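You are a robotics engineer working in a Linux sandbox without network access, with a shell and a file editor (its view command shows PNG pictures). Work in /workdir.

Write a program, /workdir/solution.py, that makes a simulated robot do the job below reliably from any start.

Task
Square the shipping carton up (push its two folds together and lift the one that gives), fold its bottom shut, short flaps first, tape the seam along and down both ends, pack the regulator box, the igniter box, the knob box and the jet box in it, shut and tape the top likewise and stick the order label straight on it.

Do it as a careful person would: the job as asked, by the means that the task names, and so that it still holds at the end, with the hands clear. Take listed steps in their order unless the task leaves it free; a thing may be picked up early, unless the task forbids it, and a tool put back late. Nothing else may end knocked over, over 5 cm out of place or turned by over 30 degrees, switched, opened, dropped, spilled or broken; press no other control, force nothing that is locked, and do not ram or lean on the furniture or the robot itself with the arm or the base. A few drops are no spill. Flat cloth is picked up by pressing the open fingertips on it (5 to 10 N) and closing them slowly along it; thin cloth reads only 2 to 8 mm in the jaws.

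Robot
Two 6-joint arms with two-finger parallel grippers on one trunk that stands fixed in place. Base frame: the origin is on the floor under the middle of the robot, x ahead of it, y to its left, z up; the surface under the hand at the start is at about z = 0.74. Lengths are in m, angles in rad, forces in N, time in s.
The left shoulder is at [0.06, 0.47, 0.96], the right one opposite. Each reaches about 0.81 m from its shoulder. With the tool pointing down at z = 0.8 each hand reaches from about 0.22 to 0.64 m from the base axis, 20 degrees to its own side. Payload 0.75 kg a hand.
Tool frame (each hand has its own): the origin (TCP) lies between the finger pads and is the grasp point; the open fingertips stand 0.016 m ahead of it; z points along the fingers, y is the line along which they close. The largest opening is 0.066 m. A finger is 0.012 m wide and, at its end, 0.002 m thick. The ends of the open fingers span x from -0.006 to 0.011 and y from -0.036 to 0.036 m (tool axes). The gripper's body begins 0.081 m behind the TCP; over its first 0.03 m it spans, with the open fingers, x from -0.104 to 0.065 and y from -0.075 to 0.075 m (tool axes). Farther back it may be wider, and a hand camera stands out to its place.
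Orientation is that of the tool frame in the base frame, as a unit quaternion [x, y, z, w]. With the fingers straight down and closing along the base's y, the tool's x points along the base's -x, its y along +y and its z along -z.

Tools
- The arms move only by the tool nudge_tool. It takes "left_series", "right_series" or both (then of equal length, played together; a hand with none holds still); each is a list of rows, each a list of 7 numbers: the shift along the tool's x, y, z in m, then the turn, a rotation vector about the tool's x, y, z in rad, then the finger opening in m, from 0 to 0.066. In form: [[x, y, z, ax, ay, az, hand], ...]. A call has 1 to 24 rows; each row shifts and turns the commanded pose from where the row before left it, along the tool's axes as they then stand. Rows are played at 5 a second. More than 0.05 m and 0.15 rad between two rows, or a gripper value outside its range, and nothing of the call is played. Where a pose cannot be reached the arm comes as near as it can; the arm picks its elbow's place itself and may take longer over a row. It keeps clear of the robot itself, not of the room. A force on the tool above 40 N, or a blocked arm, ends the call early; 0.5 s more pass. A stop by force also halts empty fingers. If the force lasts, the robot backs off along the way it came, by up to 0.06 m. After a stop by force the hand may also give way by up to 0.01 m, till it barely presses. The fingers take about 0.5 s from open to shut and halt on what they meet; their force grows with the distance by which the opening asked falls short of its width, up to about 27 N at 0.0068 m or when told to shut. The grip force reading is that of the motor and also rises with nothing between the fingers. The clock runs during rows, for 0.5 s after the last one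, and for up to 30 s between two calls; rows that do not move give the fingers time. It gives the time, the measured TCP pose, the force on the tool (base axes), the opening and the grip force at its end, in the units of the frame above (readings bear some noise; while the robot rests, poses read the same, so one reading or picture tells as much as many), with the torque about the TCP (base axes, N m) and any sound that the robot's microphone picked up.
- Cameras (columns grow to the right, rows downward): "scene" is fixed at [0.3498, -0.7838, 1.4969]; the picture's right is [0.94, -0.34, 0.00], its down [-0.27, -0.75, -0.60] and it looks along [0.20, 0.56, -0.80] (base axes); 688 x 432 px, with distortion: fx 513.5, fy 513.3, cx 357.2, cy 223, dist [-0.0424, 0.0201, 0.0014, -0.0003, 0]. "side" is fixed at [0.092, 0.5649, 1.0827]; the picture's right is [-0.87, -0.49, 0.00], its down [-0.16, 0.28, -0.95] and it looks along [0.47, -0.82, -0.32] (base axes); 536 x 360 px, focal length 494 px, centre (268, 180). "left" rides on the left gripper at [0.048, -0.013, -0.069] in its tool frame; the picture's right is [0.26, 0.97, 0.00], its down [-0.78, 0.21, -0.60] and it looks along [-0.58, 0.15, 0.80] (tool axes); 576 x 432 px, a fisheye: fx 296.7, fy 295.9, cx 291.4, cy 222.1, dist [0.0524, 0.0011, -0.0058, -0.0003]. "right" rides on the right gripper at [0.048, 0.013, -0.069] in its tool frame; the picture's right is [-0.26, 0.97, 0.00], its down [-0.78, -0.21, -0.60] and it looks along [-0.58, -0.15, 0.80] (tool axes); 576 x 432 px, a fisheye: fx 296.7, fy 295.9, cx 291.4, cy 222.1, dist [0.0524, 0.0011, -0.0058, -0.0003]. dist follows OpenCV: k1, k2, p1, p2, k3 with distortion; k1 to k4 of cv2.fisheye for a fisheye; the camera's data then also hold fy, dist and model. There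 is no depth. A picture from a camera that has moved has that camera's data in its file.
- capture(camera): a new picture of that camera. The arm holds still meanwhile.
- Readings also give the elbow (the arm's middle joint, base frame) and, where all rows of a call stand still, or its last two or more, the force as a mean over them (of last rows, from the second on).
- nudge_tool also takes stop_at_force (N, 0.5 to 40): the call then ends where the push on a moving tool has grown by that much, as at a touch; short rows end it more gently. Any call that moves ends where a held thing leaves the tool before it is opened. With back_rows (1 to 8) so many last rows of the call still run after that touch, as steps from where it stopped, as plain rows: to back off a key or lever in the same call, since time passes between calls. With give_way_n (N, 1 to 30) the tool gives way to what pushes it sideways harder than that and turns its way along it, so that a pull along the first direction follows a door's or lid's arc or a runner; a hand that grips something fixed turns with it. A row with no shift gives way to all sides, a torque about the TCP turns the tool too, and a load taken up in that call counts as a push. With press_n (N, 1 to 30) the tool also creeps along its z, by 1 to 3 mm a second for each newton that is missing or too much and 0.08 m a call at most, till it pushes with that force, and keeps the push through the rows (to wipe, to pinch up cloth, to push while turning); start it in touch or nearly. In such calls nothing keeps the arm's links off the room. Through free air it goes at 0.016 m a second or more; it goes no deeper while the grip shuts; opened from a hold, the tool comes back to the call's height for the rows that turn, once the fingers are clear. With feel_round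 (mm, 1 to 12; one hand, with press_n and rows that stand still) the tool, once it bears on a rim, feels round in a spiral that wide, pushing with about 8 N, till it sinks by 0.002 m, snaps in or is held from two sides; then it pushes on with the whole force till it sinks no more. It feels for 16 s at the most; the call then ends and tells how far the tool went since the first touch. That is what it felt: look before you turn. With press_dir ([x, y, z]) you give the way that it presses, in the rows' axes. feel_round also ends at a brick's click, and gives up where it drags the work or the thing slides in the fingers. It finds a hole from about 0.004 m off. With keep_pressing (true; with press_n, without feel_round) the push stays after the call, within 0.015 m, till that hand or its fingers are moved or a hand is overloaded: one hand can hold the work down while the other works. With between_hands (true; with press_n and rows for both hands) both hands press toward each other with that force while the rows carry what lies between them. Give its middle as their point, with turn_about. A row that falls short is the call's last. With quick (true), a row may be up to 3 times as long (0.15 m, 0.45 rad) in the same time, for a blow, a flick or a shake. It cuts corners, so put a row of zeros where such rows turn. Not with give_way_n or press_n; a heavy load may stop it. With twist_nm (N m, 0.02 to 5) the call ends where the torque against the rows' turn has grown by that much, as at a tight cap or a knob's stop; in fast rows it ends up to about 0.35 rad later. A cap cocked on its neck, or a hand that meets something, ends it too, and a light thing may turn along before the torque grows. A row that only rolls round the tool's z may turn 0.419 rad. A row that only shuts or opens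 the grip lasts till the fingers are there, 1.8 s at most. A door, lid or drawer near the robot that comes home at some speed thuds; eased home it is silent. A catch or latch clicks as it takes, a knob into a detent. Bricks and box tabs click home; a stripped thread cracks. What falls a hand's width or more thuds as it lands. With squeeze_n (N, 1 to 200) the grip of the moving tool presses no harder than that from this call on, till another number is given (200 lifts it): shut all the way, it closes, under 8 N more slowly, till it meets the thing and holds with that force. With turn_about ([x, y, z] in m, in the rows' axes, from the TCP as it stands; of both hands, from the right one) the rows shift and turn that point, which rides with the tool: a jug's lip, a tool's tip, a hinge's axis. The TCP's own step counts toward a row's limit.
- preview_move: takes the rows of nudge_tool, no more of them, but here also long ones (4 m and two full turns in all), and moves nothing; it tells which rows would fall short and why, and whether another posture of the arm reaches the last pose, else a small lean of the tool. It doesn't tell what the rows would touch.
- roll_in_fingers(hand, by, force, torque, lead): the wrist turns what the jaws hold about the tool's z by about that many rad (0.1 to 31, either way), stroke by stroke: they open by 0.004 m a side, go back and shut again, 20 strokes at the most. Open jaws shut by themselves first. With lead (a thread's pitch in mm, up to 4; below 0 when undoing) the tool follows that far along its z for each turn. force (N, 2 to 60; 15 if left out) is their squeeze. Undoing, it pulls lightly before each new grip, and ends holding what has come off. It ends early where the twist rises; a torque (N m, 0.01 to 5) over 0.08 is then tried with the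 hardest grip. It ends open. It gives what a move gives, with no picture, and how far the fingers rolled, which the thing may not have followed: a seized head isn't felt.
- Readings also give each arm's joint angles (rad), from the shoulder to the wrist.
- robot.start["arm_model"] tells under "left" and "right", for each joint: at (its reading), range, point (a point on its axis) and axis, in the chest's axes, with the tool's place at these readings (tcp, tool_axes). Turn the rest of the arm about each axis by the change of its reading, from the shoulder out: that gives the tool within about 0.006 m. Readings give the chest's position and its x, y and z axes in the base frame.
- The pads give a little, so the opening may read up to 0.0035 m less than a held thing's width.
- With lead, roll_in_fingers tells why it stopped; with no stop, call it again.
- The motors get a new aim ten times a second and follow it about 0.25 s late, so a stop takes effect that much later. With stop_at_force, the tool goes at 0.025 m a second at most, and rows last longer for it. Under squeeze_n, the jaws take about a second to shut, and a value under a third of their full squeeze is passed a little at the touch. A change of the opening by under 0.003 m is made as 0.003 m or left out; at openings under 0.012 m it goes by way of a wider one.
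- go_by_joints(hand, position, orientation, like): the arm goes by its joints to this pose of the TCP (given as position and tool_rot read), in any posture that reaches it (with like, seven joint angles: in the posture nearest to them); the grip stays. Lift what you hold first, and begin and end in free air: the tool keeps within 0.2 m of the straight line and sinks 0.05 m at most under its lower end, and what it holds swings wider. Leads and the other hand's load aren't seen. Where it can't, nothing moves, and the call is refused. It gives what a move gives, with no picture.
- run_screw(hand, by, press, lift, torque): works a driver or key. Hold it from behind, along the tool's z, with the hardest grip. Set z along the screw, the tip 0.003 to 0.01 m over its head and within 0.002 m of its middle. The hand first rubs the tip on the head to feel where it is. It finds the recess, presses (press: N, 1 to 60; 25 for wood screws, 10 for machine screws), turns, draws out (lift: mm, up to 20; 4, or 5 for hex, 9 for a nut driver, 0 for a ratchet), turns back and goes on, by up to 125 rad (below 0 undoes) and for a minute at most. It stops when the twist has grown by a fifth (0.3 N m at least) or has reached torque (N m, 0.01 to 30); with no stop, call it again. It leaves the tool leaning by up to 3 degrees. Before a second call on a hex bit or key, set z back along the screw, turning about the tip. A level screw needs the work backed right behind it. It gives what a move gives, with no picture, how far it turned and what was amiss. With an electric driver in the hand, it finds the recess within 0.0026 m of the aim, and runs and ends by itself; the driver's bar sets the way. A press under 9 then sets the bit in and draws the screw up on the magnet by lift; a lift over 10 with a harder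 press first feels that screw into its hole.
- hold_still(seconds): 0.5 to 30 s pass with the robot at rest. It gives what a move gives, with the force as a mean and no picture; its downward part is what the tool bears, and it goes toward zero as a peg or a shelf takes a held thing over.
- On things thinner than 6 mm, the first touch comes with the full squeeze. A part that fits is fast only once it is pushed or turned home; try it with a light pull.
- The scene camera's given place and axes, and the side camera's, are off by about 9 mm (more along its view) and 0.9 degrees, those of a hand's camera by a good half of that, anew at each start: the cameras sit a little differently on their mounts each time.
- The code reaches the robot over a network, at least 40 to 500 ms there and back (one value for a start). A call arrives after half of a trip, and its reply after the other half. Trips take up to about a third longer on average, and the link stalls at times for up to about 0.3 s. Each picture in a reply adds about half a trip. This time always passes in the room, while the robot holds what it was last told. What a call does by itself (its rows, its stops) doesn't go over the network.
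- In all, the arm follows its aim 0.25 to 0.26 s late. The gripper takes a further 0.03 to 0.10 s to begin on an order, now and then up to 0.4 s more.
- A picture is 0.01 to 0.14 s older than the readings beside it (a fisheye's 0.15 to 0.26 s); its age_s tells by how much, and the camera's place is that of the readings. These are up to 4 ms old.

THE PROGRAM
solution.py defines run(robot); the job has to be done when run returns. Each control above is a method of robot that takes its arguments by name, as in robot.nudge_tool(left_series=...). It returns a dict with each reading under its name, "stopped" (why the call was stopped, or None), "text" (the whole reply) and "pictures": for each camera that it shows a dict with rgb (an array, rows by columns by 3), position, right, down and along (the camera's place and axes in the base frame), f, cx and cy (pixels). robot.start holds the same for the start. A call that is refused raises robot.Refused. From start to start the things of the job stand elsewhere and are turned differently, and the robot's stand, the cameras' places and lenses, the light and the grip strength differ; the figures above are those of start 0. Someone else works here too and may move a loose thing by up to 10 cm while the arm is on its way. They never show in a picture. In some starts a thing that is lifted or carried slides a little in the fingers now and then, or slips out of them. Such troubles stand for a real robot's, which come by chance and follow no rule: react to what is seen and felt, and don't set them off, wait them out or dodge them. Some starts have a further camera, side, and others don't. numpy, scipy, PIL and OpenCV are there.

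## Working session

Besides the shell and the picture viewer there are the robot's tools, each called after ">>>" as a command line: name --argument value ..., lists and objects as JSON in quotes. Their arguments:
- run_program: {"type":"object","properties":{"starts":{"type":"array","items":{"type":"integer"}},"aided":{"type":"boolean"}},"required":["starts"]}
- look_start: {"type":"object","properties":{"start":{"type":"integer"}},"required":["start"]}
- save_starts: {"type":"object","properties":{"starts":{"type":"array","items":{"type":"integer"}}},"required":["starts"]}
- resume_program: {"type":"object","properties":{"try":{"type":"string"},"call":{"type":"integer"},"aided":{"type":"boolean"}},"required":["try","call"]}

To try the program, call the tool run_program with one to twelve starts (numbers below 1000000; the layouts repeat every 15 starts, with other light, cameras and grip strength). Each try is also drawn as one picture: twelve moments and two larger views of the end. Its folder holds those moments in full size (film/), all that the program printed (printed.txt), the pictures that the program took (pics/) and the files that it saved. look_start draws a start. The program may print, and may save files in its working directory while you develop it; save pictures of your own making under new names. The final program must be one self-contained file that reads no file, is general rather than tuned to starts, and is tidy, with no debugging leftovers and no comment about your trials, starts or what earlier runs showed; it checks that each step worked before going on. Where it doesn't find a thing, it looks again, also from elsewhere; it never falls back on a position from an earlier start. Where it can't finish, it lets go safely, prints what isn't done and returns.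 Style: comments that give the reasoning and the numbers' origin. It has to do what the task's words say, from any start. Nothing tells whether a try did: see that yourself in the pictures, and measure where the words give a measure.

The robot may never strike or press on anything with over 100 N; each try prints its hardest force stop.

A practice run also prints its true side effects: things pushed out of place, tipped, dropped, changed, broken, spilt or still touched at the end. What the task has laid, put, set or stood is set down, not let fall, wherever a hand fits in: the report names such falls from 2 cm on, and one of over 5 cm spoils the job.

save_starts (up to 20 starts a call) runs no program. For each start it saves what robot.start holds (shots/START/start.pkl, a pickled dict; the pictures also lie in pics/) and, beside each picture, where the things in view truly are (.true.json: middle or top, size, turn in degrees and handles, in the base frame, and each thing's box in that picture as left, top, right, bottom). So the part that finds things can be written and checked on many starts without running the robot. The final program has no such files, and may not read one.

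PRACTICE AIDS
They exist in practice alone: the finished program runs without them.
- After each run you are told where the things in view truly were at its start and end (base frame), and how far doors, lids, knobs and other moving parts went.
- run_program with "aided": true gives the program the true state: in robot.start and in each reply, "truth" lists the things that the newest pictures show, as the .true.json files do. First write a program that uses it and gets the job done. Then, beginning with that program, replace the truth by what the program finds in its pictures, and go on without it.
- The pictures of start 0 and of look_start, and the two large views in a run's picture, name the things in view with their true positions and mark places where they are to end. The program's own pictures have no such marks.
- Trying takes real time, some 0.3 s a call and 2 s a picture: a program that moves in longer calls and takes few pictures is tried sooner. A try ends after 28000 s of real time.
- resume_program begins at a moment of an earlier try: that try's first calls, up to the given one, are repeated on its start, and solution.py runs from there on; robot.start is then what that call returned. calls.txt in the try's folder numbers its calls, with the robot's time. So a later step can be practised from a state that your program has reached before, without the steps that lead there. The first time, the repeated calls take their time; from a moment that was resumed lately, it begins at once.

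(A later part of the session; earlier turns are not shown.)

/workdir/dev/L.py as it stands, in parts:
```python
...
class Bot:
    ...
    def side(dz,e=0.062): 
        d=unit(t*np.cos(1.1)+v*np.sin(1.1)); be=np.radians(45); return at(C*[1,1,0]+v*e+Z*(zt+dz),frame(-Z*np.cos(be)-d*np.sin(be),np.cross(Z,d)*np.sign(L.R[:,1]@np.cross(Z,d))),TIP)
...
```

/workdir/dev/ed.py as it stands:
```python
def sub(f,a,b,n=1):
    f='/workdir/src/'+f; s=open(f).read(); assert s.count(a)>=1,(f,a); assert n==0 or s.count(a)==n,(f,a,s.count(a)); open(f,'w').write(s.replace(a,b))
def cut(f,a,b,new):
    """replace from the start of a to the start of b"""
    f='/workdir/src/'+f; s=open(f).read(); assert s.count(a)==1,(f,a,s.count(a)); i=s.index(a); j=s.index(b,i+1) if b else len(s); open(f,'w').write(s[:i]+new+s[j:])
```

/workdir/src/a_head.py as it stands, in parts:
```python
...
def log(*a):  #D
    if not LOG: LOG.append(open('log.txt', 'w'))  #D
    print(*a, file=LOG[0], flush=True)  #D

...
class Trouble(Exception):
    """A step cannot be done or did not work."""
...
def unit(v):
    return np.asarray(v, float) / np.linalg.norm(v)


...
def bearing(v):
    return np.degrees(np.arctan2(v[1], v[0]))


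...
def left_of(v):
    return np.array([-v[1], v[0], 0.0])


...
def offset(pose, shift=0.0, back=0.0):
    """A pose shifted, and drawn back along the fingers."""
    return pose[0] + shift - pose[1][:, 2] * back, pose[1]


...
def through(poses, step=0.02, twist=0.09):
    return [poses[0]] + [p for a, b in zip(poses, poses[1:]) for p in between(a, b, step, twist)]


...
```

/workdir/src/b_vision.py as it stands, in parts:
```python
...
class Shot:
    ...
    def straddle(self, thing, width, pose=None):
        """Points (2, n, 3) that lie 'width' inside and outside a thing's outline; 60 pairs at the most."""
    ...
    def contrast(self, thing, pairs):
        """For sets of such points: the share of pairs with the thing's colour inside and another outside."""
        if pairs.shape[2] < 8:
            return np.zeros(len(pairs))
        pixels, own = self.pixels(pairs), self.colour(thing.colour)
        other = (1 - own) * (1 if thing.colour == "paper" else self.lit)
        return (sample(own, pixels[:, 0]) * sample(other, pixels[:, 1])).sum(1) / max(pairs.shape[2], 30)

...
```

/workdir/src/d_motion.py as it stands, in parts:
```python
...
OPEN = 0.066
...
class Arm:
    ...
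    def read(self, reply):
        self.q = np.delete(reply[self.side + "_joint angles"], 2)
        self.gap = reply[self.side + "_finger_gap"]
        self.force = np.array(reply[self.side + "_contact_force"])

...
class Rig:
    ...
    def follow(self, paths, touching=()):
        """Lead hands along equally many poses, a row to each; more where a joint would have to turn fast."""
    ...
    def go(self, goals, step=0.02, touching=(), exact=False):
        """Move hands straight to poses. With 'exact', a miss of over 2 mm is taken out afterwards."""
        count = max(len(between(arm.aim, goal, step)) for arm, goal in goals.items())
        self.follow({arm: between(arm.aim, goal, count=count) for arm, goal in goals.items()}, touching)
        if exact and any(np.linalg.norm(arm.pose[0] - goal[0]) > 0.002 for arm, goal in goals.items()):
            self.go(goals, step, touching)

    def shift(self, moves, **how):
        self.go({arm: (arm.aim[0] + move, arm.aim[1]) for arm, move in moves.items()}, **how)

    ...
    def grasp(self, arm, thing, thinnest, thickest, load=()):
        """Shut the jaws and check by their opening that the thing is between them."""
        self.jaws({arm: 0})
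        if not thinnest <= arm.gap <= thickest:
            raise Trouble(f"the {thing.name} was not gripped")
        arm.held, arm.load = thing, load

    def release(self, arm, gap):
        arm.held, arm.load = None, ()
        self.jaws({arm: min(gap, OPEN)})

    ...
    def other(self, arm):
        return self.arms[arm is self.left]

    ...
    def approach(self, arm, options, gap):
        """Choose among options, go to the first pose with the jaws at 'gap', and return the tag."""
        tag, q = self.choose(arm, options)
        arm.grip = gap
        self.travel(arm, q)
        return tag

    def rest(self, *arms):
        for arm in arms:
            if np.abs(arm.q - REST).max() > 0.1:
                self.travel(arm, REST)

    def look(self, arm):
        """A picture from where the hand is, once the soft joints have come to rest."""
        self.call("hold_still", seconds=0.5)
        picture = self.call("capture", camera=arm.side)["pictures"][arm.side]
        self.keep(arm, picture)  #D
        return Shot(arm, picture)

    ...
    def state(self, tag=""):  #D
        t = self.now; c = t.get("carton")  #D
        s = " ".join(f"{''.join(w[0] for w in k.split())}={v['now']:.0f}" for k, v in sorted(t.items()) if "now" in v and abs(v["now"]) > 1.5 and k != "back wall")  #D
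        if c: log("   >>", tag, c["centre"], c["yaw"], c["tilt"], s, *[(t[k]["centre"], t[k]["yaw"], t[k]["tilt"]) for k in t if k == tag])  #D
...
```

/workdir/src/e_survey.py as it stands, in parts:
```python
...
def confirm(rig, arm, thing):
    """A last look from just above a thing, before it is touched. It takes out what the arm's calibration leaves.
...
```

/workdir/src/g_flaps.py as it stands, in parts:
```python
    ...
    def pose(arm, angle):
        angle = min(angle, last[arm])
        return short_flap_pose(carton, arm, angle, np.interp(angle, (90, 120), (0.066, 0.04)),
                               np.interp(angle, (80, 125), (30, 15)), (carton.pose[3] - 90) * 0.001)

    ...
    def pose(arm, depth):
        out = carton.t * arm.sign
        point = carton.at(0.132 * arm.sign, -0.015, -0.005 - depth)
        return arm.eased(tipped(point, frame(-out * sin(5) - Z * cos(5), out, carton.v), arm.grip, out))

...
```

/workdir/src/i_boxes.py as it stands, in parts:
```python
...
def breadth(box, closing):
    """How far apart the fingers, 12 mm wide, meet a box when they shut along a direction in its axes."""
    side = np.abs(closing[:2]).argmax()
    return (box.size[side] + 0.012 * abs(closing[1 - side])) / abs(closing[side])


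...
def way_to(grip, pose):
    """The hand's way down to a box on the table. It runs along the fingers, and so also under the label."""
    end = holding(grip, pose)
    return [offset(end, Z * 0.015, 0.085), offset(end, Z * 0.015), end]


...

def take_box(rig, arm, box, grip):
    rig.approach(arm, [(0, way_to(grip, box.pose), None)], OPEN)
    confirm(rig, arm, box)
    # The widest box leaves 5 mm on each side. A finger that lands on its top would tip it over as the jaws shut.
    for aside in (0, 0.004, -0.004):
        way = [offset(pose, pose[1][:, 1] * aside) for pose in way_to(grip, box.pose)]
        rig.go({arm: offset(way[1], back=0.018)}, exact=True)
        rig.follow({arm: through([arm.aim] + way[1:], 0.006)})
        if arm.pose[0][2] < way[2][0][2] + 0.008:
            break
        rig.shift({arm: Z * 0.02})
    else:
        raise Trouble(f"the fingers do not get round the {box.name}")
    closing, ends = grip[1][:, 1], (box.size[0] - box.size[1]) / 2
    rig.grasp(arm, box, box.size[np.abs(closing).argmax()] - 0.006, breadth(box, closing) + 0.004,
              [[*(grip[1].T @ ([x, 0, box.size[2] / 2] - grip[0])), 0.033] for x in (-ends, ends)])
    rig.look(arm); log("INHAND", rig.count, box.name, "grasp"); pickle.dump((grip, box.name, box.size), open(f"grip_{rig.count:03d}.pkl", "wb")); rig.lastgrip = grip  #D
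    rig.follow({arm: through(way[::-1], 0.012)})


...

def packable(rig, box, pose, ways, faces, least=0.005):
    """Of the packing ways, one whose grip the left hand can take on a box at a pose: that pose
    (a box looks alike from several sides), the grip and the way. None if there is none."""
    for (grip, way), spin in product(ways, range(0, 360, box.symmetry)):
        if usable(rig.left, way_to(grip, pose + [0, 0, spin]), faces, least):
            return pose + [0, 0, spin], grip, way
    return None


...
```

View /tmp/m.png

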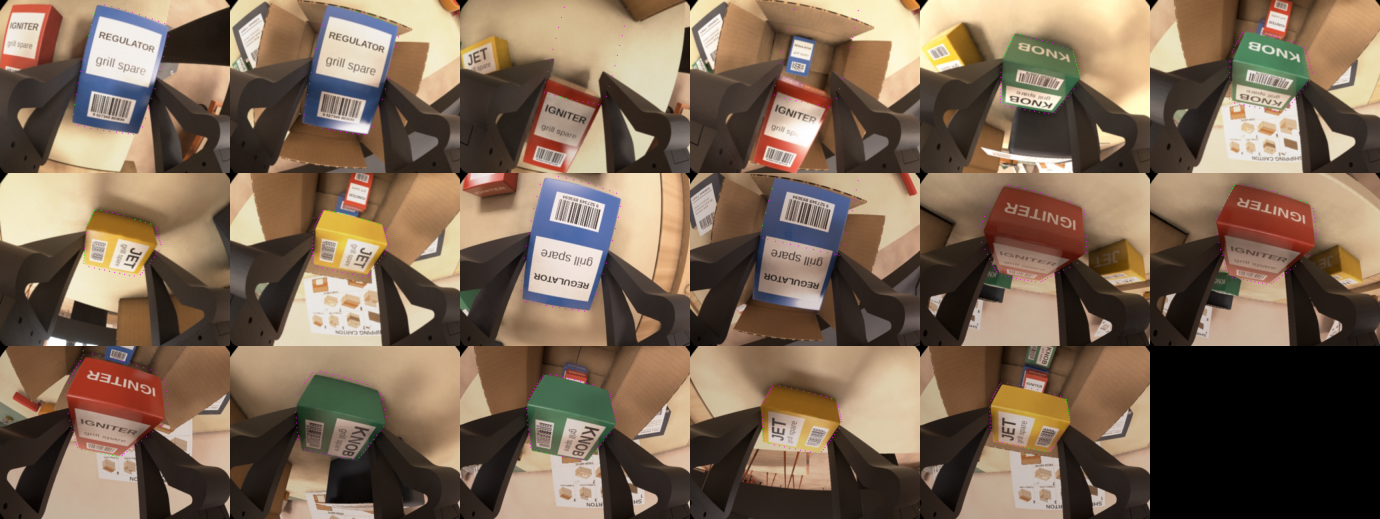

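```bash
cd /workdir; cat > /tmp/p.py <<'EOF'
exec(open('/workdir/dev/ed.py').read())
f='i_boxes.py'
cut(f,'def take_box(','def packable(','''def slide_in_hand(rig, arm, grip):
    """How far the held box lies from where the grip should have it, along the pads; None if it does not show there."""
    shot, axes = rig.look(arm), arm.pose[1] @ grip[1].T
    box, middle, along = copy.copy(arm.held), arm.pose[0] - axes @ grip[0], unit(left_of(arm.pose[1][:, 1]))
    box.z, slides = middle[2], np.arange(-0.024, 0.025, 0.002)
    pairs = [shot.straddle(box, 0.003, np.append((middle + along * slide)[:2], bearing(axes[:, 0]))) for slide in slides]
    scores = np.array([shot.contrast(box, points[None])[0] for points in pairs]) - 5 * np.abs(slides)
    log("   in hand", box.name, round(slides[scores.argmax()] * 1000), scores.max().round(2))  #D
    return along * slides[scores.argmax()] if scores.max() > 0.12 else None


def take_box(rig, arm, box, grip):
    rig.approach(arm, [(0, way_to(grip, box.pose), None)], OPEN)
    confirm(rig, arm, box)
    # The widest box leaves 5 mm on each side. A finger that lands on its top would tip it over as the jaws shut.
    for aside in (0, 0.004, -0.004):
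        way = [offset(pose, pose[1][:, 1] * aside) for pose in way_to(grip, box.pose)]
        rig.go({arm: offset(way[1], back=0.018)}, exact=True)
        rig.follow({arm: through([arm.aim] + way[1:], 0.006)})
        if arm.pose[0][2] < way[2][0][2] + 0.008:
            break
        rig.shift({arm: Z * 0.02})
    else:
        raise Trouble(f"the fingers do not get round the {box.name}")
    closing, ends = grip[1][:, 1], (box.size[0] - box.size[1]) / 2
    rig.grasp(arm, box, box.size[np.abs(closing).argmax()] - 0.006, breadth(box, closing) + 0.004,
              [[*(grip[1].T @ ([x, 0, box.size[2] / 2] - grip[0])), 0.033] for x in (-ends, ends)])
    slide = slide_in_hand(rig, arm, grip)
    if slide is None or np.linalg.norm(slide) > 0.011:
        raise Trouble(f"the {box.name} sits askew in the fingers")
    rig.follow({arm: through(way[::-1], 0.012)})


def put_box(rig, arm, grip, way):
    """Set the held box down at the end of a way, allowing for how it has slid in the fingers, and withdraw."""
    rig.approach(arm, [(0, way, None)], 0)
    rig.go({arm: way[0]}, exact=True)
    slide = slide_in_hand(rig, arm, grip)
    if slide is not None and np.linalg.norm(slide) > 0.005:   # Less is within the error of the measurement.
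        way = way[:1] + [offset(pose, -slide) for pose in way[1:]]
    rig.go({arm: way[1]}, 0.012, exact=True)
    rig.go({arm: offset(way[2], -Z * 0.002)}, 0.004, [arm])
    rig.state(arm.held.name)  #D
    rig.release(arm, arm.gap + 0.016)
    rig.follow({arm: through(way[::-1], 0.012)})


def bring_box(rig, arm, box, grip, way):
    """Take a box to the end of a way. If that fails with the box in hand, it is put back where it lay."""
    rig.rest(rig.other(arm))
    take_box(rig, arm, box, grip)
    try:
        put_box(rig, arm, grip, way)
    finally:
        if arm.held:
            put_box(rig, arm, grip, way_to(grip, box.pose))


''')
EOF
python3 /tmp/p.py; cat src/f_erect.py src/g_flaps.py; RUN=100_start2 dev/lg "." 200 | awk '/^STEP 2/,/^STEP 3/' | head -60 | cut -c1-170
```

```text
# ------------------------------------------------------ erecting the carton
# The joints give by about 1 mm for each newton, so a hand presses by aiming beyond what it touches.

PIVOT = np.array([0.405, -0.12, 0])   # where the carton is stood up and turned: clear of the feeder
COURSE = 142                          # the seam's heading at which both arms reach all round


def stop_pose(place, lean, tilt, gap):
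    """The left hand as a stop behind the left fold. Its lower fingertip stands on the table,
    the upper one keeps the fold from riding up. 'lean' brings the wrist toward the robot."""
    u = heading(place[2])
    R = frame((left_of(u) * sin(lean) - Z * cos(lean)) * cos(tilt) + u * sin(tilt), -u)
    return tipped(level(place, TABLE - 0.003) - u * (HALF_LONG + 0.004) - left_of(u) * 0.02, R, gap + 0.002, -u)


def lifter_pose(place, angle, squeeze):
    """The right fingertips against the right fold, which swings up about the end of the lower wall.
    Past the top they move down that wall, or they would slide over the fold."""
    u, drop = heading(place[2]), np.interp(angle, (70, 108), (0, 0.045))
    fold = level(place, TABLE - 0.004) + u * HALF_LONG + (u * cos(angle) + Z * sin(angle)) * 2 * HALF_SHORT
    return tipped(fold - u * squeeze - left_of(u) * 0.02 - Z * drop, frame(-Z * cos(5) - u * sin(5), -u))


def opened(place):
    """The tube after squaring at a place. The stop has shoved its lower wall out by 3 cm."""
    return lying_tube(place + heading(place[2]) * 0.03, 90)


def raising_ways(tube):
    """Ways to take the lying tube by its upper near flap and swing it onto its far end, as options for choose()."""
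    u, angle = tube.axes[:, 0], tube.pose[3]
    v, w, origin = left_of(u), u * cos(angle) + Z * sin(angle), tube.centre + Z * 0.002
    middle, grip = origin + w * 0.084, origin + w * 0.168 - v * 0.118
    corners = np.array([origin + v * 0.136, origin - v * 0.136, origin + v * 0.136 + w * 0.168]) - middle
    for pitch, yaw in product((22, 32), (25, 35, 15, 45, 55)):
        R, poses = frame(v * cos(yaw) - u * sin(yaw), Z, u), []
        for tip in range(0, 91, 10):
            M = turn(-u, tip)
            centre = level(middle + (PIVOT - middle) * tip / 90, TABLE - (corners @ M[2]).min() + 0.03 * sin(2 * tip))
            poses.append((centre + M @ (grip - middle) + Z * 0.002 * cos(2 * tip), turn(-u, max(pitch, tip)) @ R))
        poses = [offset(poses[0], Z * 0.08, 0.05), offset(poses[0], back=0.05)] + poses
        # With its wrist much nearer to the shoulder, the arm would meet itself.
        if np.linalg.norm(offset(poses[1], back=HAND)[0] - SHOULDER["right"]) > 0.15:
            yield pitch / 50 + abs(yaw - 25) / 100, poses, poses


def squaring_lean(rig, place):
    """The left hand's lean for squaring the carton at a place, or None if the hands cannot work there."""
    others = np.concatenate([rig.fixed[1:], rig.things["label"].solid(), rig.things["tape gun"].solid()])
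    rim = np.pad(flat_carton(place).rim()[..., ::4, :].reshape(-1, 3), ((0, 0), (0, 1)))
    lift = [lifter_pose(place, 2, -0.015)] + [lifter_pose(place, a, 0) for a in (30, 60, 90, 108)]
    for lean in (0, -12, 12):
        stop = [stop_pose(place, lean, 30, OPEN), stop_pose(place, lean, 52, 0)]
        balls = np.vstack([hand_balls(stop[0], OPEN), hand_balls(stop[1], 0), hand_balls(lift[0], 0), rim])
        if (place[0] > rig.front + 0.06 and clearance(balls, others) > 0.008
                and rig.left.reaches(through([offset(stop[0], Z * 0.06)] + stop, 0.05, 0.15)) and rig.right.postures(lift)
                and all(any(rig.right.postures(through(way, 0.03, 0.15)) for _, way, _ in raising_ways(opened(place + miss)))
                        for miss in heading(place[2]) * [[0], [0.016], [-0.016]])):
            return lean
    return None


def squaring_place(rig):
    """Where the carton lies, if it can be squared there; else the nearest place that leaves room for a miss."""
    now = rig.things["carton"].pose
    places = np.array(list(product(np.arange(0.37, 0.5, 0.015), np.arange(-0.25, 0, 0.015), (now[2], -72, -78, -84, -90))))
    misses = np.vstack([np.zeros(3), np.diag([0.012, 0.012, 3]), -np.diag([0.012, 0.012, 3])])
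    if squaring_lean(rig, now) is not None:
        return now
    for place in sorted(places, key=lambda p: np.linalg.norm((p - now) * [1, 1, 0.003])):
        if all(squaring_lean(rig, place + miss) is not None for miss in misses):
            return place
    raise Trouble("there is no room to square the carton")


def sliding_ways(place, goal, spot):
    """Ways to press the open fingertips on a spot of the flat carton and take it to a goal."""
    M = turn(Z, goal[2] - place[2])
    point, target = (level(pose, TABLE) + turn(Z, pose[2]) @ spot for pose in (place, goal))
    target += (target - point) * 0.005 / max(np.linalg.norm(target - point), 0.005)   # Friction holds the hand back.
    for lean, course in product((0, 15, 30, 45), range(0, 360, 30)):
        start = tipped(point, frame(heading(course) * sin(lean) - Z * cos(lean), heading(course + 90)))
        end = tipped(target, M @ start[1])
        poses = [offset(start, Z * 0.05), start, end, offset(end, Z * 0.05)]
        yield lean / 30, poses, poses


def slide(rig, carton, goal):
    """Slide the flat carton toward a goal. Turning it takes both hands, so where the left one
    cannot yet reach, the right one only brings it nearer."""
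    place, (left, right) = carton.pose, rig.arms
    ways = {arm: [way for way in sliding_ways(place, goal, spot) if arm.reaches(through(way[1], 0.05))]
            for arm, spot in ((left, (-0.075, -0.085, -0.004)), (right, (0.2, 0, 0.002)))}
    if not all(ways.values()):
        nearer = level(goal) + (heading(goal[2]) - heading(place[2])) * HALF_SHORT + Y * 0.025
        goal = np.append(nearer[:2], place[2])
        ways = {right: sliding_ways(place, goal, (HALF_SHORT, 0, -0.002))}
    ways = {arm: rig.approach(arm, options, OPEN) for arm, options in ways.items()}
    for leg, step in ((1, 0.008), (2, 0.005), (3, 0.008)):
        rig.go({arm: way[leg] for arm, way in ways.items()}, step, touching=ways)
    carton.pose = goal.copy()


def square_up(rig):
    """Push the folds together and lift the right one, which gives, well past the square: card springs back."""
    left, right = rig.arms
    carton = rig.things["carton"]
    for _ in range(4):
        sight(rig, right, carton)
        lean = squaring_lean(rig, carton.pose)
        log("squaring at", carton.pose, lean)  #D
        if lean is not None:
            break
        slide(rig, carton, squaring_place(rig))
    else:
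        raise Trouble("the carton cannot be slid within reach")
    place, u = carton.pose, carton.axes[:, 0]
    starts = {left: offset(stop_pose(place, lean, 30, OPEN), -u * 0.016), right: lifter_pose(place, 2, -0.015)}
    for arm, gap in ((left, OPEN), (right, 0)):
        rig.approach(arm, [(0, [offset(starts[arm], Z * 0.06), starts[arm]], None)], gap)
    rig.go({arm: offset(pose, Z * 0.014) for arm, pose in starts.items()}, exact=True)
    rig.go(starts, 0.004, touching=rig.arms)
    rig.go({left: stop_pose(place, lean, 30, OPEN), right: lifter_pose(place, 2, 0)}, 0.004, touching=rig.arms)
    rig.go({right: lifter_pose(place, 2, 0.026)}, 0.004, touching=[right])
    # The arc starts from where the fold has really come to. The fingers lift it by friction,
    # with 22 N at first; once it has begun to give, a light push does.
    slack = u * ((right.pose[0] - lifter_pose(place, 2, 0)[0]) @ u)
    log("slack", slack @ u)  #D

    def swing(angles, squeeze):
        rig.follow({right: [offset(lifter_pose(place, a, squeeze(a)), slack) for a in angles]}, [right])
        rig.state(angles[-1])  #D

    for push in (0.035, 0.05, 0.06):
        swing(range(3, 25), lambda a: np.interp(a, (3, 5, 12, 24), (0.026, push, push, 0.012)))
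        # If the carton has risen whole, still folded, it holds the hand 7 mm farther off the arc.
        log("lag", round((right.pose[0] - right.aim[0]) @ u * 1000, 1))  #D
        if (right.pose[0] - right.aim[0]) @ u < 0.016:
            break
        swing(range(24, 1, -2), lambda a: 0.016)
    else:
        raise Trouble("the fold does not give")
    for gap, tilt in zip(np.linspace(0.055, 0, 6), np.linspace(33, 52, 6)):   # The stop makes way for the rising wall.
        left.grip = gap
        rig.go({left: stop_pose(place, lean, tilt, gap)}, 0.003, touching=[left])
    swing(range(26, 109, 2), lambda a: 0.008)
    # The folds set the more, the longer they are held. The fingertips then leave steeply, or they would drag the carton along.
    rig.call("hold_still", seconds=12)
    rig.shift({right: u * 0.07 + Z * 0.06}, step=0.004, touching=[right])
    rig.state("back")  #D
    rig.shift({right: u * 0.05 + Z * 0.05, left: Z * 0.1 - u * 0.08})
    rig.things["carton"] = opened(place)


def squared(rig):
    """Whether the tube stays open far enough for a hand to take its upper flap."""
    place = rig.things["carton"].pose
    carton, _ = examine(rig, *[lying_tube(place, angle) for angle in (90, 74, 58, 42, 3)])
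    if carton.pose[3] < 20:
        rig.things["carton"] = flat_carton(carton.pose[:3])
    return carton.pose[3] >= 20


def stand_up(rig):
    """Stand the tube on its far end. Its bottom flaps, which lay toward the robot, then point up."""
    arm, carton = rig.right, rig.things["carton"]
    poses = rig.approach(arm, raising_ways(carton), 0.05)
    rig.go({arm: poses[1]}, exact=True)
    rig.go({arm: poses[2]}, 0.01, exact=True)
    rig.jaws({arm: 0.015})
    arm.grip, arm.held = 0, carton
    rig.follow({arm: through(poses[2:], 0.012, 0.05)}, [arm])
    rig.state()  #D
    rig.release(arm, 0.03)
    rig.go({arm: offset(arm.aim, back=0.07)})
    rig.things["carton"] = Carton(False, PIVOT, carton.pose[2] + 180)


def stands(rig):
    carton = rig.things["carton"]
    if isinstance(carton, Carton):
        guesses = [carton, carton.altered(3, 75), carton.altered(3, 60), lying_tube(carton.pose[:3] - [0, 0, 180], 90)]
    else:
        guesses = [carton, Carton(False, PIVOT, carton.pose[2] + 180)]
    return isinstance(examine(rig, *guesses)[0], Carton)


def taping_spot(rig):
    """The right shoulder bears the tape gun only up to 0.62 m out. From here both ends of the seam need 0.58."""
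    return np.array([0.39, -0.085, 0])


def packing_spot(rig):
    """As far to the left as the feeder allows, for the sake of the left arm's reach."""
    for y in np.arange(-0.035, -0.1, -0.004):
        rim = Carton(False, (0.39, y), COURSE).rim().reshape(-1, 3)
        if clearance(np.pad(rim, ((0, 0), (0, 1))), rig.things["label"].solid()) > 0.012:
            break
    return np.array([0.39, y, 0])


def carry(rig, spot):
    """Take the carton by its near long flap and bring it to a spot. If it has to be turned, it is lifted for that."""
    arm, carton, goal, options = rig.right, rig.things["carton"], spot(rig), []
    stages = [(goal, COURSE, 0.002), (goal, COURSE, -0.002)]
    if abs(wrap(COURSE - carton.pose[2])) > 20:
        stages[:1] = (carton.pose, carton.pose[2], 0.015), (PIVOT, COURSE, 0.015), (goal, COURSE, 0.015)
    rise = Z * cos(carton.pose[6]) + carton.v * sin(carton.pose[6])
    for lean, side in product((0, 15, 30, 45), (1, -1)):
        grip = (carton.at(0, -0.087, -0.002) + rise * 0.061,
                frame(carton.t * sin(lean) - rise * cos(lean), carton.v * side - rise * (rise @ carton.v) * side))
        poses = [offset(grip, Z * 0.02, 0.06), grip]
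        for centre, course, up in stages:
            M = turn(Z, course - carton.pose[2])
            poses.append((level(centre, up) + M @ (grip[0] - level(carton.pose)), M @ grip[1]))
        options.append((lean / 100, poses, poses))
    poses = rig.approach(arm, options, 0.05)
    rig.go({arm: poses[1]}, 0.01, exact=True)
    rig.grasp(arm, carton, 0.001, 0.006)
    rig.follow({arm: through(poses[1:-1], 0.01, 0.06)})
    rig.go({arm: poses[-1]}, 0.005, touching=[arm])
    rig.release(arm, 0.04)
    rig.go({arm: offset(arm.aim, Z * 0.02, 0.06)})
    carton.pose[:3] = *goal[:2], COURSE


def stands_at(rig, spot):
    carton = rig.things["carton"]
    carton, _ = examine(rig, carton, carton.altered(3, carton.pose[3] - 10))
    return np.linalg.norm(level(carton.pose) - spot(rig)) < 0.018 and abs(wrap(carton.pose[2] - COURSE)) < 6


def turn_over(rig):
    """Clamp two opposite upright edges in the open jaws and roll the carton over about that diagonal."""
    carton = rig.things["carton"]
    corner, inward = carton.t * 0.124 + carton.v * 0.089, -unit(carton.t + carton.v)
    start, middle, end = level(carton.pose, 0.835), np.array([0.41, -0.06, 0.965]), level(PIVOT, 0.832)
    swing = 138 - carton.pose[2]   # At this heading both wrists can roll a half turn.
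    # Middle of the grip, swing, roll, the hands' pitch and how far they stand off; they press 11 mm beyond the edges.
    keys = [(start + Z * 0.1, 0, 0, 25, 0.06), (start, 0, 0, 25, 0.03), (start, 0, 0, 25, -0.011),
            (start + Z * 0.02, 0, 0, 25, -0.011), (middle, swing, 0, 0, -0.011), (middle, swing, 90, 0, -0.011),
            (middle, swing, 180, 0, -0.011), (end + Z * 0.04, swing, 180, -25, -0.011), (end, swing, 180, -25, -0.011),
            (end, swing, 180, -25, 0.03), (end + Z * 0.09, swing, 180, -25, 0.07)]
    counts = 5, 8, 5, 10, 15, 15, 12, 8, 4, 4

    def pose(arm, centre, swing, roll, pitch, off):
        M, n = turn(Z, swing) @ turn(unit(corner), -roll), inward * arm.sign
        R = M @ frame(n * cos(pitch) - Z * sin(pitch), left_of(n), -Z)
        # A square edge sinks half the opening deep between the fingers.
        return tipped(centre + M @ (corner * arm.sign + n * (OPEN / 2 - off)), R)

    legs = {arm: [[pose(arm, *[x + (y - x) * s for x, y in zip(a, b)]) for s in np.linspace(0, 1, count + 1)]
                  for a, b, count in zip(keys, keys[1:], counts)] for arm in rig.arms}
    for arm in rig.arms:
        rig.approach(arm, [(0, sum(legs[arm], []), None)], OPEN)
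    rig.go({arm: legs[arm][0][-1] for arm in rig.arms}, exact=True)
    for i in range(1, len(counts)):
        rig.follow({arm: legs[arm][i][1:] for arm in rig.arms}, rig.arms if i < 9 else ())
        rig.state(i)  #D
    rig.things["carton"] = Carton(True, end, bearing(turn(unit(corner), 180) @ carton.t) + swing)


def is_upright(rig):
    carton = rig.things["carton"]
    other = Carton(not carton.upright, carton.pose, carton.pose[2], 90, [90 * carton.upright] * 4)
    return examine(rig, carton, other)[0].upright


# ------------------------------------------------------------ folding flaps
# A flap bent to an angle comes back to about 0.7 of it less 19 degrees. The empty carton slides
# at a touch, so opposite flaps are always folded together, the left hand taking those at +t and +v.

def short_flap_pose(carton, arm, angle, radius, roll, across=0.0):
    """The hand with its outer fingertip behind its short flap, 'radius' from the hinge."""
    out = carton.t * arm.sign
    point = carton.at(0.119 * arm.sign, across * arm.sign, -0.005) + (Z * cos(angle) - out * sin(angle)) * radius
    return arm.eased(tipped(point, frame(-out * sin(roll) - Z * cos(roll), out, carton.v), arm.grip, out))


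def long_flap_axes(carton, arm, roll, lean):
    """The hands lean apart along the seam, and by 'roll' away from it."""
    out, side = carton.v * arm.sign, carton.t * arm.sign
    return frame(-out * sin(roll) - (Z * cos(lean) + side * sin(lean)) * cos(roll), out, -side)


def long_flap_pose(carton, arm, angle, radius, roll=10, lean=35, stagger=1):
    """The hand with its outer fingertip behind its long flap. Staggered along the seam, the hands can pass each other."""
    out = carton.v * arm.sign
    point = carton.at(stagger * (0.03 * arm.sign - 0.018), 0.087 * arm.sign, -0.002) + (Z * cos(angle) - out * sin(angle)) * radius
    return arm.eased(tipped(point, long_flap_axes(carton, arm, roll, lean), arm.grip, out))


def sweep(rig, arms, pose, first, last):
    """Lead hands through pose(arm, angle) from one angle to another."""
    angles = np.linspace(first, last, int(abs(last - first) / 4) + 2)
    rig.follow({arm: [pose(arm, angle) for angle in angles] for arm in arms}, arms)
    rig.state(last)  #D


def hover(rig, arms, pose, angles, gap):
    """Bring hands down to the first of their poses, in postures that reach them all."""
    for arm in arms:
        arm.grip = gap
        poses = [pose(arm, angle) for angle in angles]
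        rig.approach(arm, [(0, [arm.eased(offset(poses[0], Z * 0.06))] + poses, None)], gap)
    rig.go({arm: pose(arm, angles[0]) for arm in arms}, exact=True)


def fold_short_flaps(rig):
    """Fold both short flaps in. Going down between the long flaps they square the tube;
    where it is askew, they are pushed nearer to its sharp corners, which helps."""
    carton = rig.things["carton"]
    last = {rig.left: 120, rig.right: 100 if carton.upright else 120}   # The goods lie under the right one.

    def pose(arm, angle):
        angle = min(angle, last[arm])
        return short_flap_pose(carton, arm, angle, np.interp(angle, (90, 120), (0.066, 0.04)),
                               np.interp(angle, (80, 125), (30, 15)), (carton.pose[3] - 90) * 0.001)

    hover(rig, rig.arms, pose, range(-12, 121, 11), 0.04)
    sweep(rig, rig.arms, pose, -10, 50)
    sweep(rig, rig.arms, pose, 50, 120)
    sweep(rig, rig.arms, pose, 120, 45)
    rig.go({arm: arm.eased(offset(arm.aim, Z * 0.05)) for arm in rig.arms})
    carton.pose[[3, 5, 7]] = 90, 0.7 * last[rig.left] - 19, 0.7 * last[rig.right] - 19


def crease_short_flaps(rig, arms):
    """Pinch short flaps back against the inside of their walls. They then stay down by themselves."""
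    carton = rig.things["carton"]

    def pose(arm, depth):
        out = carton.t * arm.sign
        point = carton.at(0.132 * arm.sign, -0.015, -0.005 - depth)
        return arm.eased(tipped(point, frame(-out * sin(5) - Z * cos(5), out, carton.v), arm.grip, out))

    hover(rig, arms, pose, (-0.045, 0.035), 0.064)
    for gap, depth in ((0.064, 0.035), (0.045, 0.035), (0.03, 0.035), (0.02, 0.035), (0.014, 0.035), (0.064, 0.035), (0.064, -0.09)):
        for arm in arms:
            arm.grip = gap
        rig.go({arm: pose(arm, depth) for arm in arms}, 0.002 if gap < 0.064 else 0.006, arms)
        rig.state(gap)  #D
    carton.pose[[6 - arm.sign for arm in arms]] = 87


def shut_short_flaps(rig):
    fold_short_flaps(rig)
    crease_short_flaps(rig, [rig.left] if rig.things["carton"].upright else rig.arms)


def short_flaps_in(rig):
    """Seen from its end of the carton, a short flap that has stayed up fills the gap between the long ones with card."""
    carton = rig.things["carton"]
    folded = carton.altered([5, 7], (87, 51 if carton.upright else 87))
    carton, _ = examine(rig, folded)
    for arm in rig.arms:
        index, shot = 6 - arm.sign, rig.view(arm, carton.at(0.27 * arm.sign, -0.02, 0.09), carton.at(0.1 * arm.sign, 0, 0.02))
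        down, up = (shot.silhouette(shot.pixels(carton.altered(index, angle).rim())) for angle in (folded.pose[index], 5))
        share = shot.colour("card")[up > down].sum() / ((up > down).sum() + 100)
        log("   flap", index, round(share, 2), (up > down).sum())  #D
        carton.pose[index] = 5 if share > 0.5 else folded.pose[index]
    return carton.pose[[5, 7]].min() > 30


def splay_long_flaps(rig):
    """Bend the long flaps outward, to make room for the hand that packs. Pushes in one line do not turn the carton."""
    carton = rig.things["carton"]

    def pose(arm, angle):
        return long_flap_pose(carton, arm, angle, 0.062, 0, 25, 0)

    hover(rig, rig.arms, pose, range(14, -60, -12), 0)
    sweep(rig, rig.arms, pose, 14, -58)
    sweep(rig, rig.arms, pose, -58, -5)
    rig.shift({arm: Z * 0.08 for arm in rig.arms})
    carton.pose[[4, 6]] = -22


def long_flaps_out(rig):
    carton = rig.things["carton"]
    return examine(rig, carton.altered([4, 6], -22), carton.altered([4, 6], 0))[0].pose[[4, 6]].max() < -10


def fold_long_flaps(rig):
    """Fold the long flaps over the short ones, and leave the left hand holding both down."""
    carton, (left, right) = rig.things["carton"], rig.arms
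    # The fingertips come down just outside the flaps' edges, and to 24 mm below them.
    folds = {arm: min(carton.pose[5 - arm.sign], 0) for arm in rig.arms}
    starts = {arm: np.array([FLAP * cos(fold) - 0.022, FLAP * sin(fold) - 0.013]) for arm, fold in folds.items()}
    first = min(map(bearing, starts.values()))

    def pose(arm, angle):
        start = bearing(starts[arm])
        radius = np.interp(angle, (start, 0, 40, 90), (np.linalg.norm(starts[arm]), 0.066, 0.066, 0.053))
        return long_flap_pose(carton, arm, max(angle, start), radius)

    def holding_down(arm, up):
        return arm.eased(tipped(carton.at(-0.072, -0.045, up), long_flap_axes(carton, arm, 0, 45)))

    def holding_shut(arm, up):
        return tipped(carton.at(0.012, 0.004, up), long_flap_axes(carton, arm, 0, 35))

    if carton.pose[[4, 6]].min() > 80:   # A faulty strip of tape holds them already.
        hover(rig, [left], holding_shut, (0.02, -0.016), OPEN)
        return rig.go({left: holding_shut(left, -0.016)}, 0.008, [left])
    if carton.upright:
        # The right short flap cannot be creased over the goods. So the right hand holds it down on them until
        # the first long flap lies on it. Either hand's push keeps the carton from sliding under the other's.
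        hover(rig, [right], holding_down, (0.06, -0.04), 0)
        rig.go({right: holding_down(right, -0.04)}, 0.006, [right])
        rig.state()  #D
        for arm in rig.arms:
            hover(rig, [arm], pose, np.linspace(first, 98, 12), 0)
            sweep(rig, [arm], pose, first + 4, 98)
            if arm is left:
                rig.go({right: offset(right.aim, Z * 0.06, 0.06)}, 0.01)
                carton.pose[[4, 7]] = 90
    else:
        hover(rig, rig.arms, pose, np.linspace(first, 98, 12), 0.04)
        sweep(rig, rig.arms, pose, first + 4, 40)
        sweep(rig, rig.arms, pose, 40, 98)
    for left.grip, roll in ((0.02, 10), (0.04, 10), (OPEN, 10), (OPEN, 0))[2 * (not carton.upright):]:
        rig.go({left: long_flap_pose(carton, left, 98, 0.053, roll)}, 0.004, [left])
    rig.go({right: offset(right.aim, Z * 0.03, 0.08)})
    rig.go({left: holding_shut(left, -0.016)}, 0.008, [left])
    rig.state()  #D
    carton.pose[4:] = 90
STEP 2 square the carton
travel right [0.4 0.3 1.5 0 1.5 -0.1] [0 0 0] 0.167
212 r [0.42 -0.287 0.969] miss [1 1 0] [-1 0 0] F [-6 -4 -2] g 66.0
shot 22 right [0.45 0.3 1.48 0.02 1.51 -0.13]
 locate carton [0.84 146] [0.448 -0.182 -90.23] moved [-0.115 0.857 -0.009]
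squaring at [0.448 -0.182 -90.23] None
travel left [1.1 0.9 1.1 0 0.6 0] [0 0 0] 0.006
219 l [0.357 -0.099 0.8] miss [-2 1 0] [1 0 0] F [-5 9 2] g 65.8
travel right [0.2 0.4 1.9 -0.1 0.8 -0.3] [0 0 0] 0.009
221 r [0.447 -0.38 0.809] miss [0 2 1] [0 0 0] F [0 0 2] g 66.0
224 l [0.363 -0.106 0.765] miss [4 -5 15] [-1 -1 0] F [-8 13 12] g 65.8
224 r [0.449 -0.382 0.768] miss [2 0 10] [0 -1 0] F [-6 -2 27] g 66.0
226 l [0.349 -0.093 0.766] miss [4 -9 17] [-2 -1 0] F [4 -11 2] g 65.8
226 r [0.475 -0.357 0.769] miss [6 -2 11] [0 -2 0] F [-12 -7 19] g 66.0
228 l [0.345 -0.084 0.798] miss [1 0 -1] [0 0 0] F [4 -9 -4] g 65.8
228 r [0.468 -0.356 0.806] miss [-1 -1 -2] [0 0 0] F [-1 -1 -4] g 66.0
travel right [0.5 0.4 1.4 0 1.5 -0.1] [0 0 0] 0.009
230 r [0.427 -0.267 0.97] miss [1 -1 1] [0 0 0] F [-1 -1 -4] g 66.0
shot 23 right [0.49 0.36 1.39 0.03 1.54 -0.12]
 locate carton [0.86 148] [0.445 -0.159 -81.532] moved [0.495 1.464 2.468]
squaring at [0.445 -0.159 -81.532] 0
travel left [0.9 0.8 1.2 0.4 0.7 0.8] [0 0 0] 0.005
235 l [0.411 -0.044 0.829] miss [2 0 1] [-1 0 0] F [0 -2 -3] g 65.8
travel right [0 0.4 1.8 0.1 0.9 -0.3] [0 0 0] 0.021
237 r [0.47 -0.461 0.816] miss [-1 4 -2] [1 0 0] F [1 0 3] g 0.0
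239 l [0.409 -0.045 0.781] miss [1 -1 -1] [0 0 0] F [2 -2 3] g 65.8
239 r [0.47 -0.466 0.771] miss [-1 -2 -1] [0 0 0] F [0 0 3] g 0.0
240 l [0.407 -0.045 0.769] miss [0 0 1] [0 0 0] F [2 0 7] g 65.8
240 r [0.471 -0.464 0.758] miss [-1 1 0] [0 0 0] F [0 0 3] g 0.0
242 l [0.41 -0.059 0.769] miss [0 1 1] [0 0 0] F [-8 9 2] g 65.8
242 r [0.469 -0.45 0.757] miss [1 0 -1] [0 0 0] F [7 0 -3] g 0.0
244 r [0.469 -0.444 0.758] miss [4 -20 0] [-1 0 -1] F [9 -16 -3] g 0.0
slack -0.005602058797286896
249 r [0.467 -0.435 0.822] miss [3 -17 1] [-1 0 -1] F [0 -10 -3] g 0.0
lag 17.8
252 r [0.468 -0.442 0.759] miss [2 -14 1] [-1 0 -1] F [3 -12 3] g 0.0
258 r [0.468 -0.435 0.823] miss [4 -17 1] [-2 -1 -1] F [2 -11 -2] g 0.0
lag 17.7
261 r [0.468 -0.442 0.757] miss [2 -14 -1] [-1 0 -1] F [2 -11 2] g 0.0
263 r [0.468 -0.442 0.774] miss [5 -24 -47] [-2 -1 -5] F [-2 -1 1] g 0.0 stopped in row 7 (right hand): the arm was blocked (hand on something outside); the comman
stopped in row 7 (right hand): the arm was blocked (hand on something outside); the commanded pose is now the measured one [array([0.06, 0.52, 1.85, 0.02, 0.74, -0.11])]
MISHAP stopped in row 7 (right hand): the arm was blocked (hand on something outside); the commanded pose is now the measured one
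jaws [('l', 66.0)]
jaws [('r', 18.9)]
266 l [0.412 -0.052 0.777] miss [0 3 -1] [0 0 0] F [8 -6 -4] g 66.0
268 l [0.409 -0.031 0.835] miss [0 -3 5] [-1 0 0] F [7 -8 -3] g 65.8
271 l [0.357 0.043 1.029] miss [0 0 -1] [0 0 0] F [0 -1 -3] g 65.8
272 r [0.472 -0.441 0.782] miss [1 1 -2] [1 0 0] F [0 1 -5] g 20.0
274 r [0.471 -0.445 0.84] miss [0 -1 -2] [0 0 0] F [1 1 -4] g 20.0
277 r [0.471 -0.448 1.031] miss [0 -3 1] [-1 0 0] F [0 0 -3] g 20.0
travel left [-0.1 -0.5 1.7 0 1.3 0] [0 0 0] 0.201
281 l [0.367 0.502 1.196] miss [-1 4 -3] [-1 0 0] F [6 1 5] g 65.8
travel right [-0.1 -0.5 1.7 0 1.3 0] [0 0 0] 0.201
 ~ 284 short burner tube [0 -60 0] 1
284 r [0.36 -0.497 1.195] miss [-2 -1 -1] [0 0 0] F [4 1 5] g 20.0
travel left [0.8 0.5 1 0.3 1.4 -0.3] [0 0 0] 0.207
288 l [0.378 0.02 1.043] miss [-1 0 -6] [1 0 0] F [-6 8 -4] g 65.8
 ~ 289 carton [0 44 0] 8
shot 24 left [0.86 0.48 0.98 0.25 1.37 -0.28]
travel right [0 0 1.8 0.6 1.5 -0.6] [0 0 0] 0.225
```

```bash
cd /workdir; RUN=100_start2 dev/lg "." 200 | awk '/^STEP 2/,/^STEP 3/' | tail -n +60 | grep -v travel | head -50 | cut -c1-150; for d in runs/099_* runs/100_*; do echo -n "$d: "; grep -a -E "^(lag|slack|squaring at)" $d/log.txt | cut -c1-50| tr '\n' ' '; echo; done
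```

```text
292 r [0.383 -0.343 1.044] miss [-1 2 -1] [0 0 0] F [0 0 3] g 66.0
shot 25 right [0.06 -0.01 1.76 0.56 1.51 -0.64]
 locate carton [0.22 61] [0.445 -0.159 -81.532 90] moved [0 0 0]
 locate carton [0.22 66] [0.445 -0.159 -81.532 74] moved [0 0 0]
 locate carton [0.28 87] [0.445 -0.159 -81.532 58] moved [0 0 0]
 locate carton [0.51 176] [0.445 -0.159 -81.532 42] moved [0 0 0]
 locate carton [0.99 361] [0.447 -0.14 -82.34 2.445] moved [1.249 18.785 -0.808]
 scores [0 0 0 0 358]
 flaps [2]
 >> truth [0.454, -0.14, 0.742] -82.0 0 lw=2 rw=2
AGAIN square the carton
298 r [0.433 -0.247 0.971] miss [2 -1 2] [0 0 0] F [-6 -5 -3] g 66.0
shot 26 right [0.52 0.41 1.31 0.03 1.57 -0.12]
 locate carton [0.83 139] [0.447 -0.14 -82.338] moved [0.372 0.049 0.002]
squaring at [0.447 -0.14 -82.338] None
303 l [0.357 -0.076 0.805] miss [4 -3 4] [0 0 0] F [-6 10 2] g 65.8
305 r [0.473 -0.34 0.81] miss [-1 -2 2] [0 0 0] F [0 0 3] g 66.0
307 l [0.353 -0.074 0.763] miss [0 -2 12] [0 0 0] F [0 2 21] g 65.8
307 r [0.475 -0.337 0.769] miss [2 1 11] [0 -1 0] F [-9 -8 24] g 65.8
 ~ 309 carton [1 -4 0] 0
309 l [0.356 -0.079 0.764] miss [3 -2 13] [-1 0 0] F [-8 18 13] g 66.0
309 r [0.473 -0.342 0.769] miss [11 5 11] [1 -2 -1] F [10 3 7] g 65.8
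311 l [0.353 -0.076 0.798] miss [0 2 -4] [0 0 0] F [0 0 -3] g 65.8
311 r [0.462 -0.345 0.805] miss [0 3 -3] [0 0 -1] F [0 -1 -4] g 66.0
313 r [0.427 -0.249 0.967] miss [0 3 -2] [0 0 0] F [0 0 -4] g 66.0
shot 27 right [0.52 0.39 1.35 0.04 1.55 -0.11]
 locate carton [0.87 156] [0.446 -0.145 -84.177] moved [1.028 0.101 -0.177]
squaring at [0.446 -0.145 -84.177] 12
318 l [0.407 -0.028 0.826] miss [0 1 -2] [0 0 0] F [6 -9 -3] g 65.8
321 r [0.459 -0.451 0.818] miss [1 1 0] [0 0 0] F [2 0 2] g 0.0
322 l [0.407 -0.03 0.782] miss [0 0 1] [0 0 0] F [-5 6 3] g 65.8
322 r [0.457 -0.451 0.772] miss [-1 2 0] [0 0 0] F [2 0 2] g 0.0
324 l [0.406 -0.031 0.769] miss [-1 -1 2] [0 0 0] F [-7 9 8] g 66.0
324 r [0.459 -0.451 0.758] miss [2 0 0] [0 0 0] F [-4 -1 2] g 0.0
 ~ 325 carton [0 4 0] 0
325 l [0.411 -0.045 0.77] miss [2 1 3] [0 0 0] F [-8 12 8] g 66.0
325 r [0.456 -0.438 0.756] miss [0 -1 -2] [0 0 0] F [7 -1 -4] g 0.0
 ~ 328 carton [1 5 0] 0
328 r [0.455 -0.432 0.756] miss [2 -21 -2] [-1 0 -1] F [4 -16 -2] g 0.0
slack -0.004910485229183509
 ~ 333 lw 2>24; rw 2>24; bw 178>156
333 r [0.456 -0.417 0.82] miss [3 -12 -1] [-1 0 0] F [0 -6 -3] g 0.0
 >> 24 [0.453, -0.136, 0.742] -84.0 0 lw=24 rw=24
lag 12.5
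334 l [0.413 -0.038 0.768] miss [4 1 3] [0 0 0] F [5 -4 0] g 55.2
336 l [0.413 -0.031 0.766] miss [4 2 3] [0 0 1] F [5 -4 -2] g 44.2
337 l [0.413 -0.026 0.764] miss [5 1 4] [0 0 1] F [5 -2 -2] g 33.4
338 l [0.414 -0.019 0.761] miss [4 2 4] [0 0 1] F [0 3 4] g 22.4
340 l [0.414 -0.015 0.757] miss [4 1 5] [0 0 1] F [1 1 5] g 12.5
341 l [0.417 -0.013 0.757] miss [7 -1 9] [-1 0 1] F [3 0 8] g 0.0
runs/099_start0: squaring at [  0.563  -0.261 -93.659] None squaring at [  0.445  -0.194 -94.383] None squaring at [  0.415  -0.186 -75.978] 0 slack -0.0021583266526789464 lag 12.0 
runs/099_start10: 
runs/099_start11: squaring at [  0.417  -0.262 -84.212] None squaring at [  0.423  -0.188 -84.368] 0 slack -0.0018133069104658383 lag 10.4 
runs/099_start13: squaring at [   0.493   -0.24  -105.803] None squaring at [   0.496   -0.162 -106.128] None squaring at [  0.44   -0.181 -75.233] -12 slack -0.0031638673930218337 lag 12.4 
runs/099_start14: squaring at [  0.421  -0.148 -71.249] None squaring at [  0.415  -0.096 -83.881] 0 slack -0.004630276962021926 lag 12.2 
runs/099_start7: squaring at [  0.45   -0.078 -89.818] None squaring at [  0.442  -0.049 -81.448] 0 slack -0.007678776431972048 lag 11.7 
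runs/100_start1: squaring at [  0.402  -0.046 -91.139] None squaring at [  0.401  -0.041 -75.614] 0 slack -0.0002049342475939241 lag 11.6 
runs/100_start10: squaring at [  0.44   -0.144 -92.049] 0 slack -0.006454053974533373 lag 9.9 
runs/100_start11: squaring at [  0.417  -0.262 -84.305] None squaring at [  0.421  -0.261 -83.896] None squaring at [  0.427  -0.182 -83.338] 0 slack -0.0012610251371160215 lag 11.3 
runs/100_start12: squaring at [  0.374  -0.102 -81.11 ] None squaring at [  0.388  -0.101 -76.471] -12 slack -0.004102864134887288 lag 12.7 
runs/100_start13: squaring at [   0.493   -0.24  -105.774] None squaring at [   0.495   -0.167 -105.849] None squaring at [  0.442  -0.18  -75.529] -12 slack -0.0034548373531370154 lag 12.9 
runs/100_start2: squaring at [  0.448  -0.182 -90.23 ] None squaring at [  0.445  -0.159 -81.532] 0 slack -0.005602058797286896 lag 17.8 lag 17.7 squaring at [  0.447  -0.14  -82.338] None squaring at [  0.446  -0.145 -84.177] 12 slack -0.004910485229183509 lag 12.5 
runs/100_start3: squaring at [  0.445  -0.133 -89.725] None squaring at [  0.449  -0.131 -76.089] 0 slack -0.0031257031731328406 lag 19.8 lag 19.4 lag 12.4 
runs/100_start5: squaring at [  0.443  -0.186 -90.463] None squaring at [  0.444  -0.175 -74.935] 0 slack -0.003318725811481989 lag 12.7 
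runs/100_start6: squaring at [  0.424  -0.136 -67.881] None squaring at [  0.416  -0.113 -65.596] -12 slack -0.000706105573819439 lag 13.5 
runs/100_start9: squaring at [  0.449  -0.136 -90.296] None squaring at [  0.444  -0.126 -82.184] 0 slack -0.004353947934882381 lag 11.3 
```

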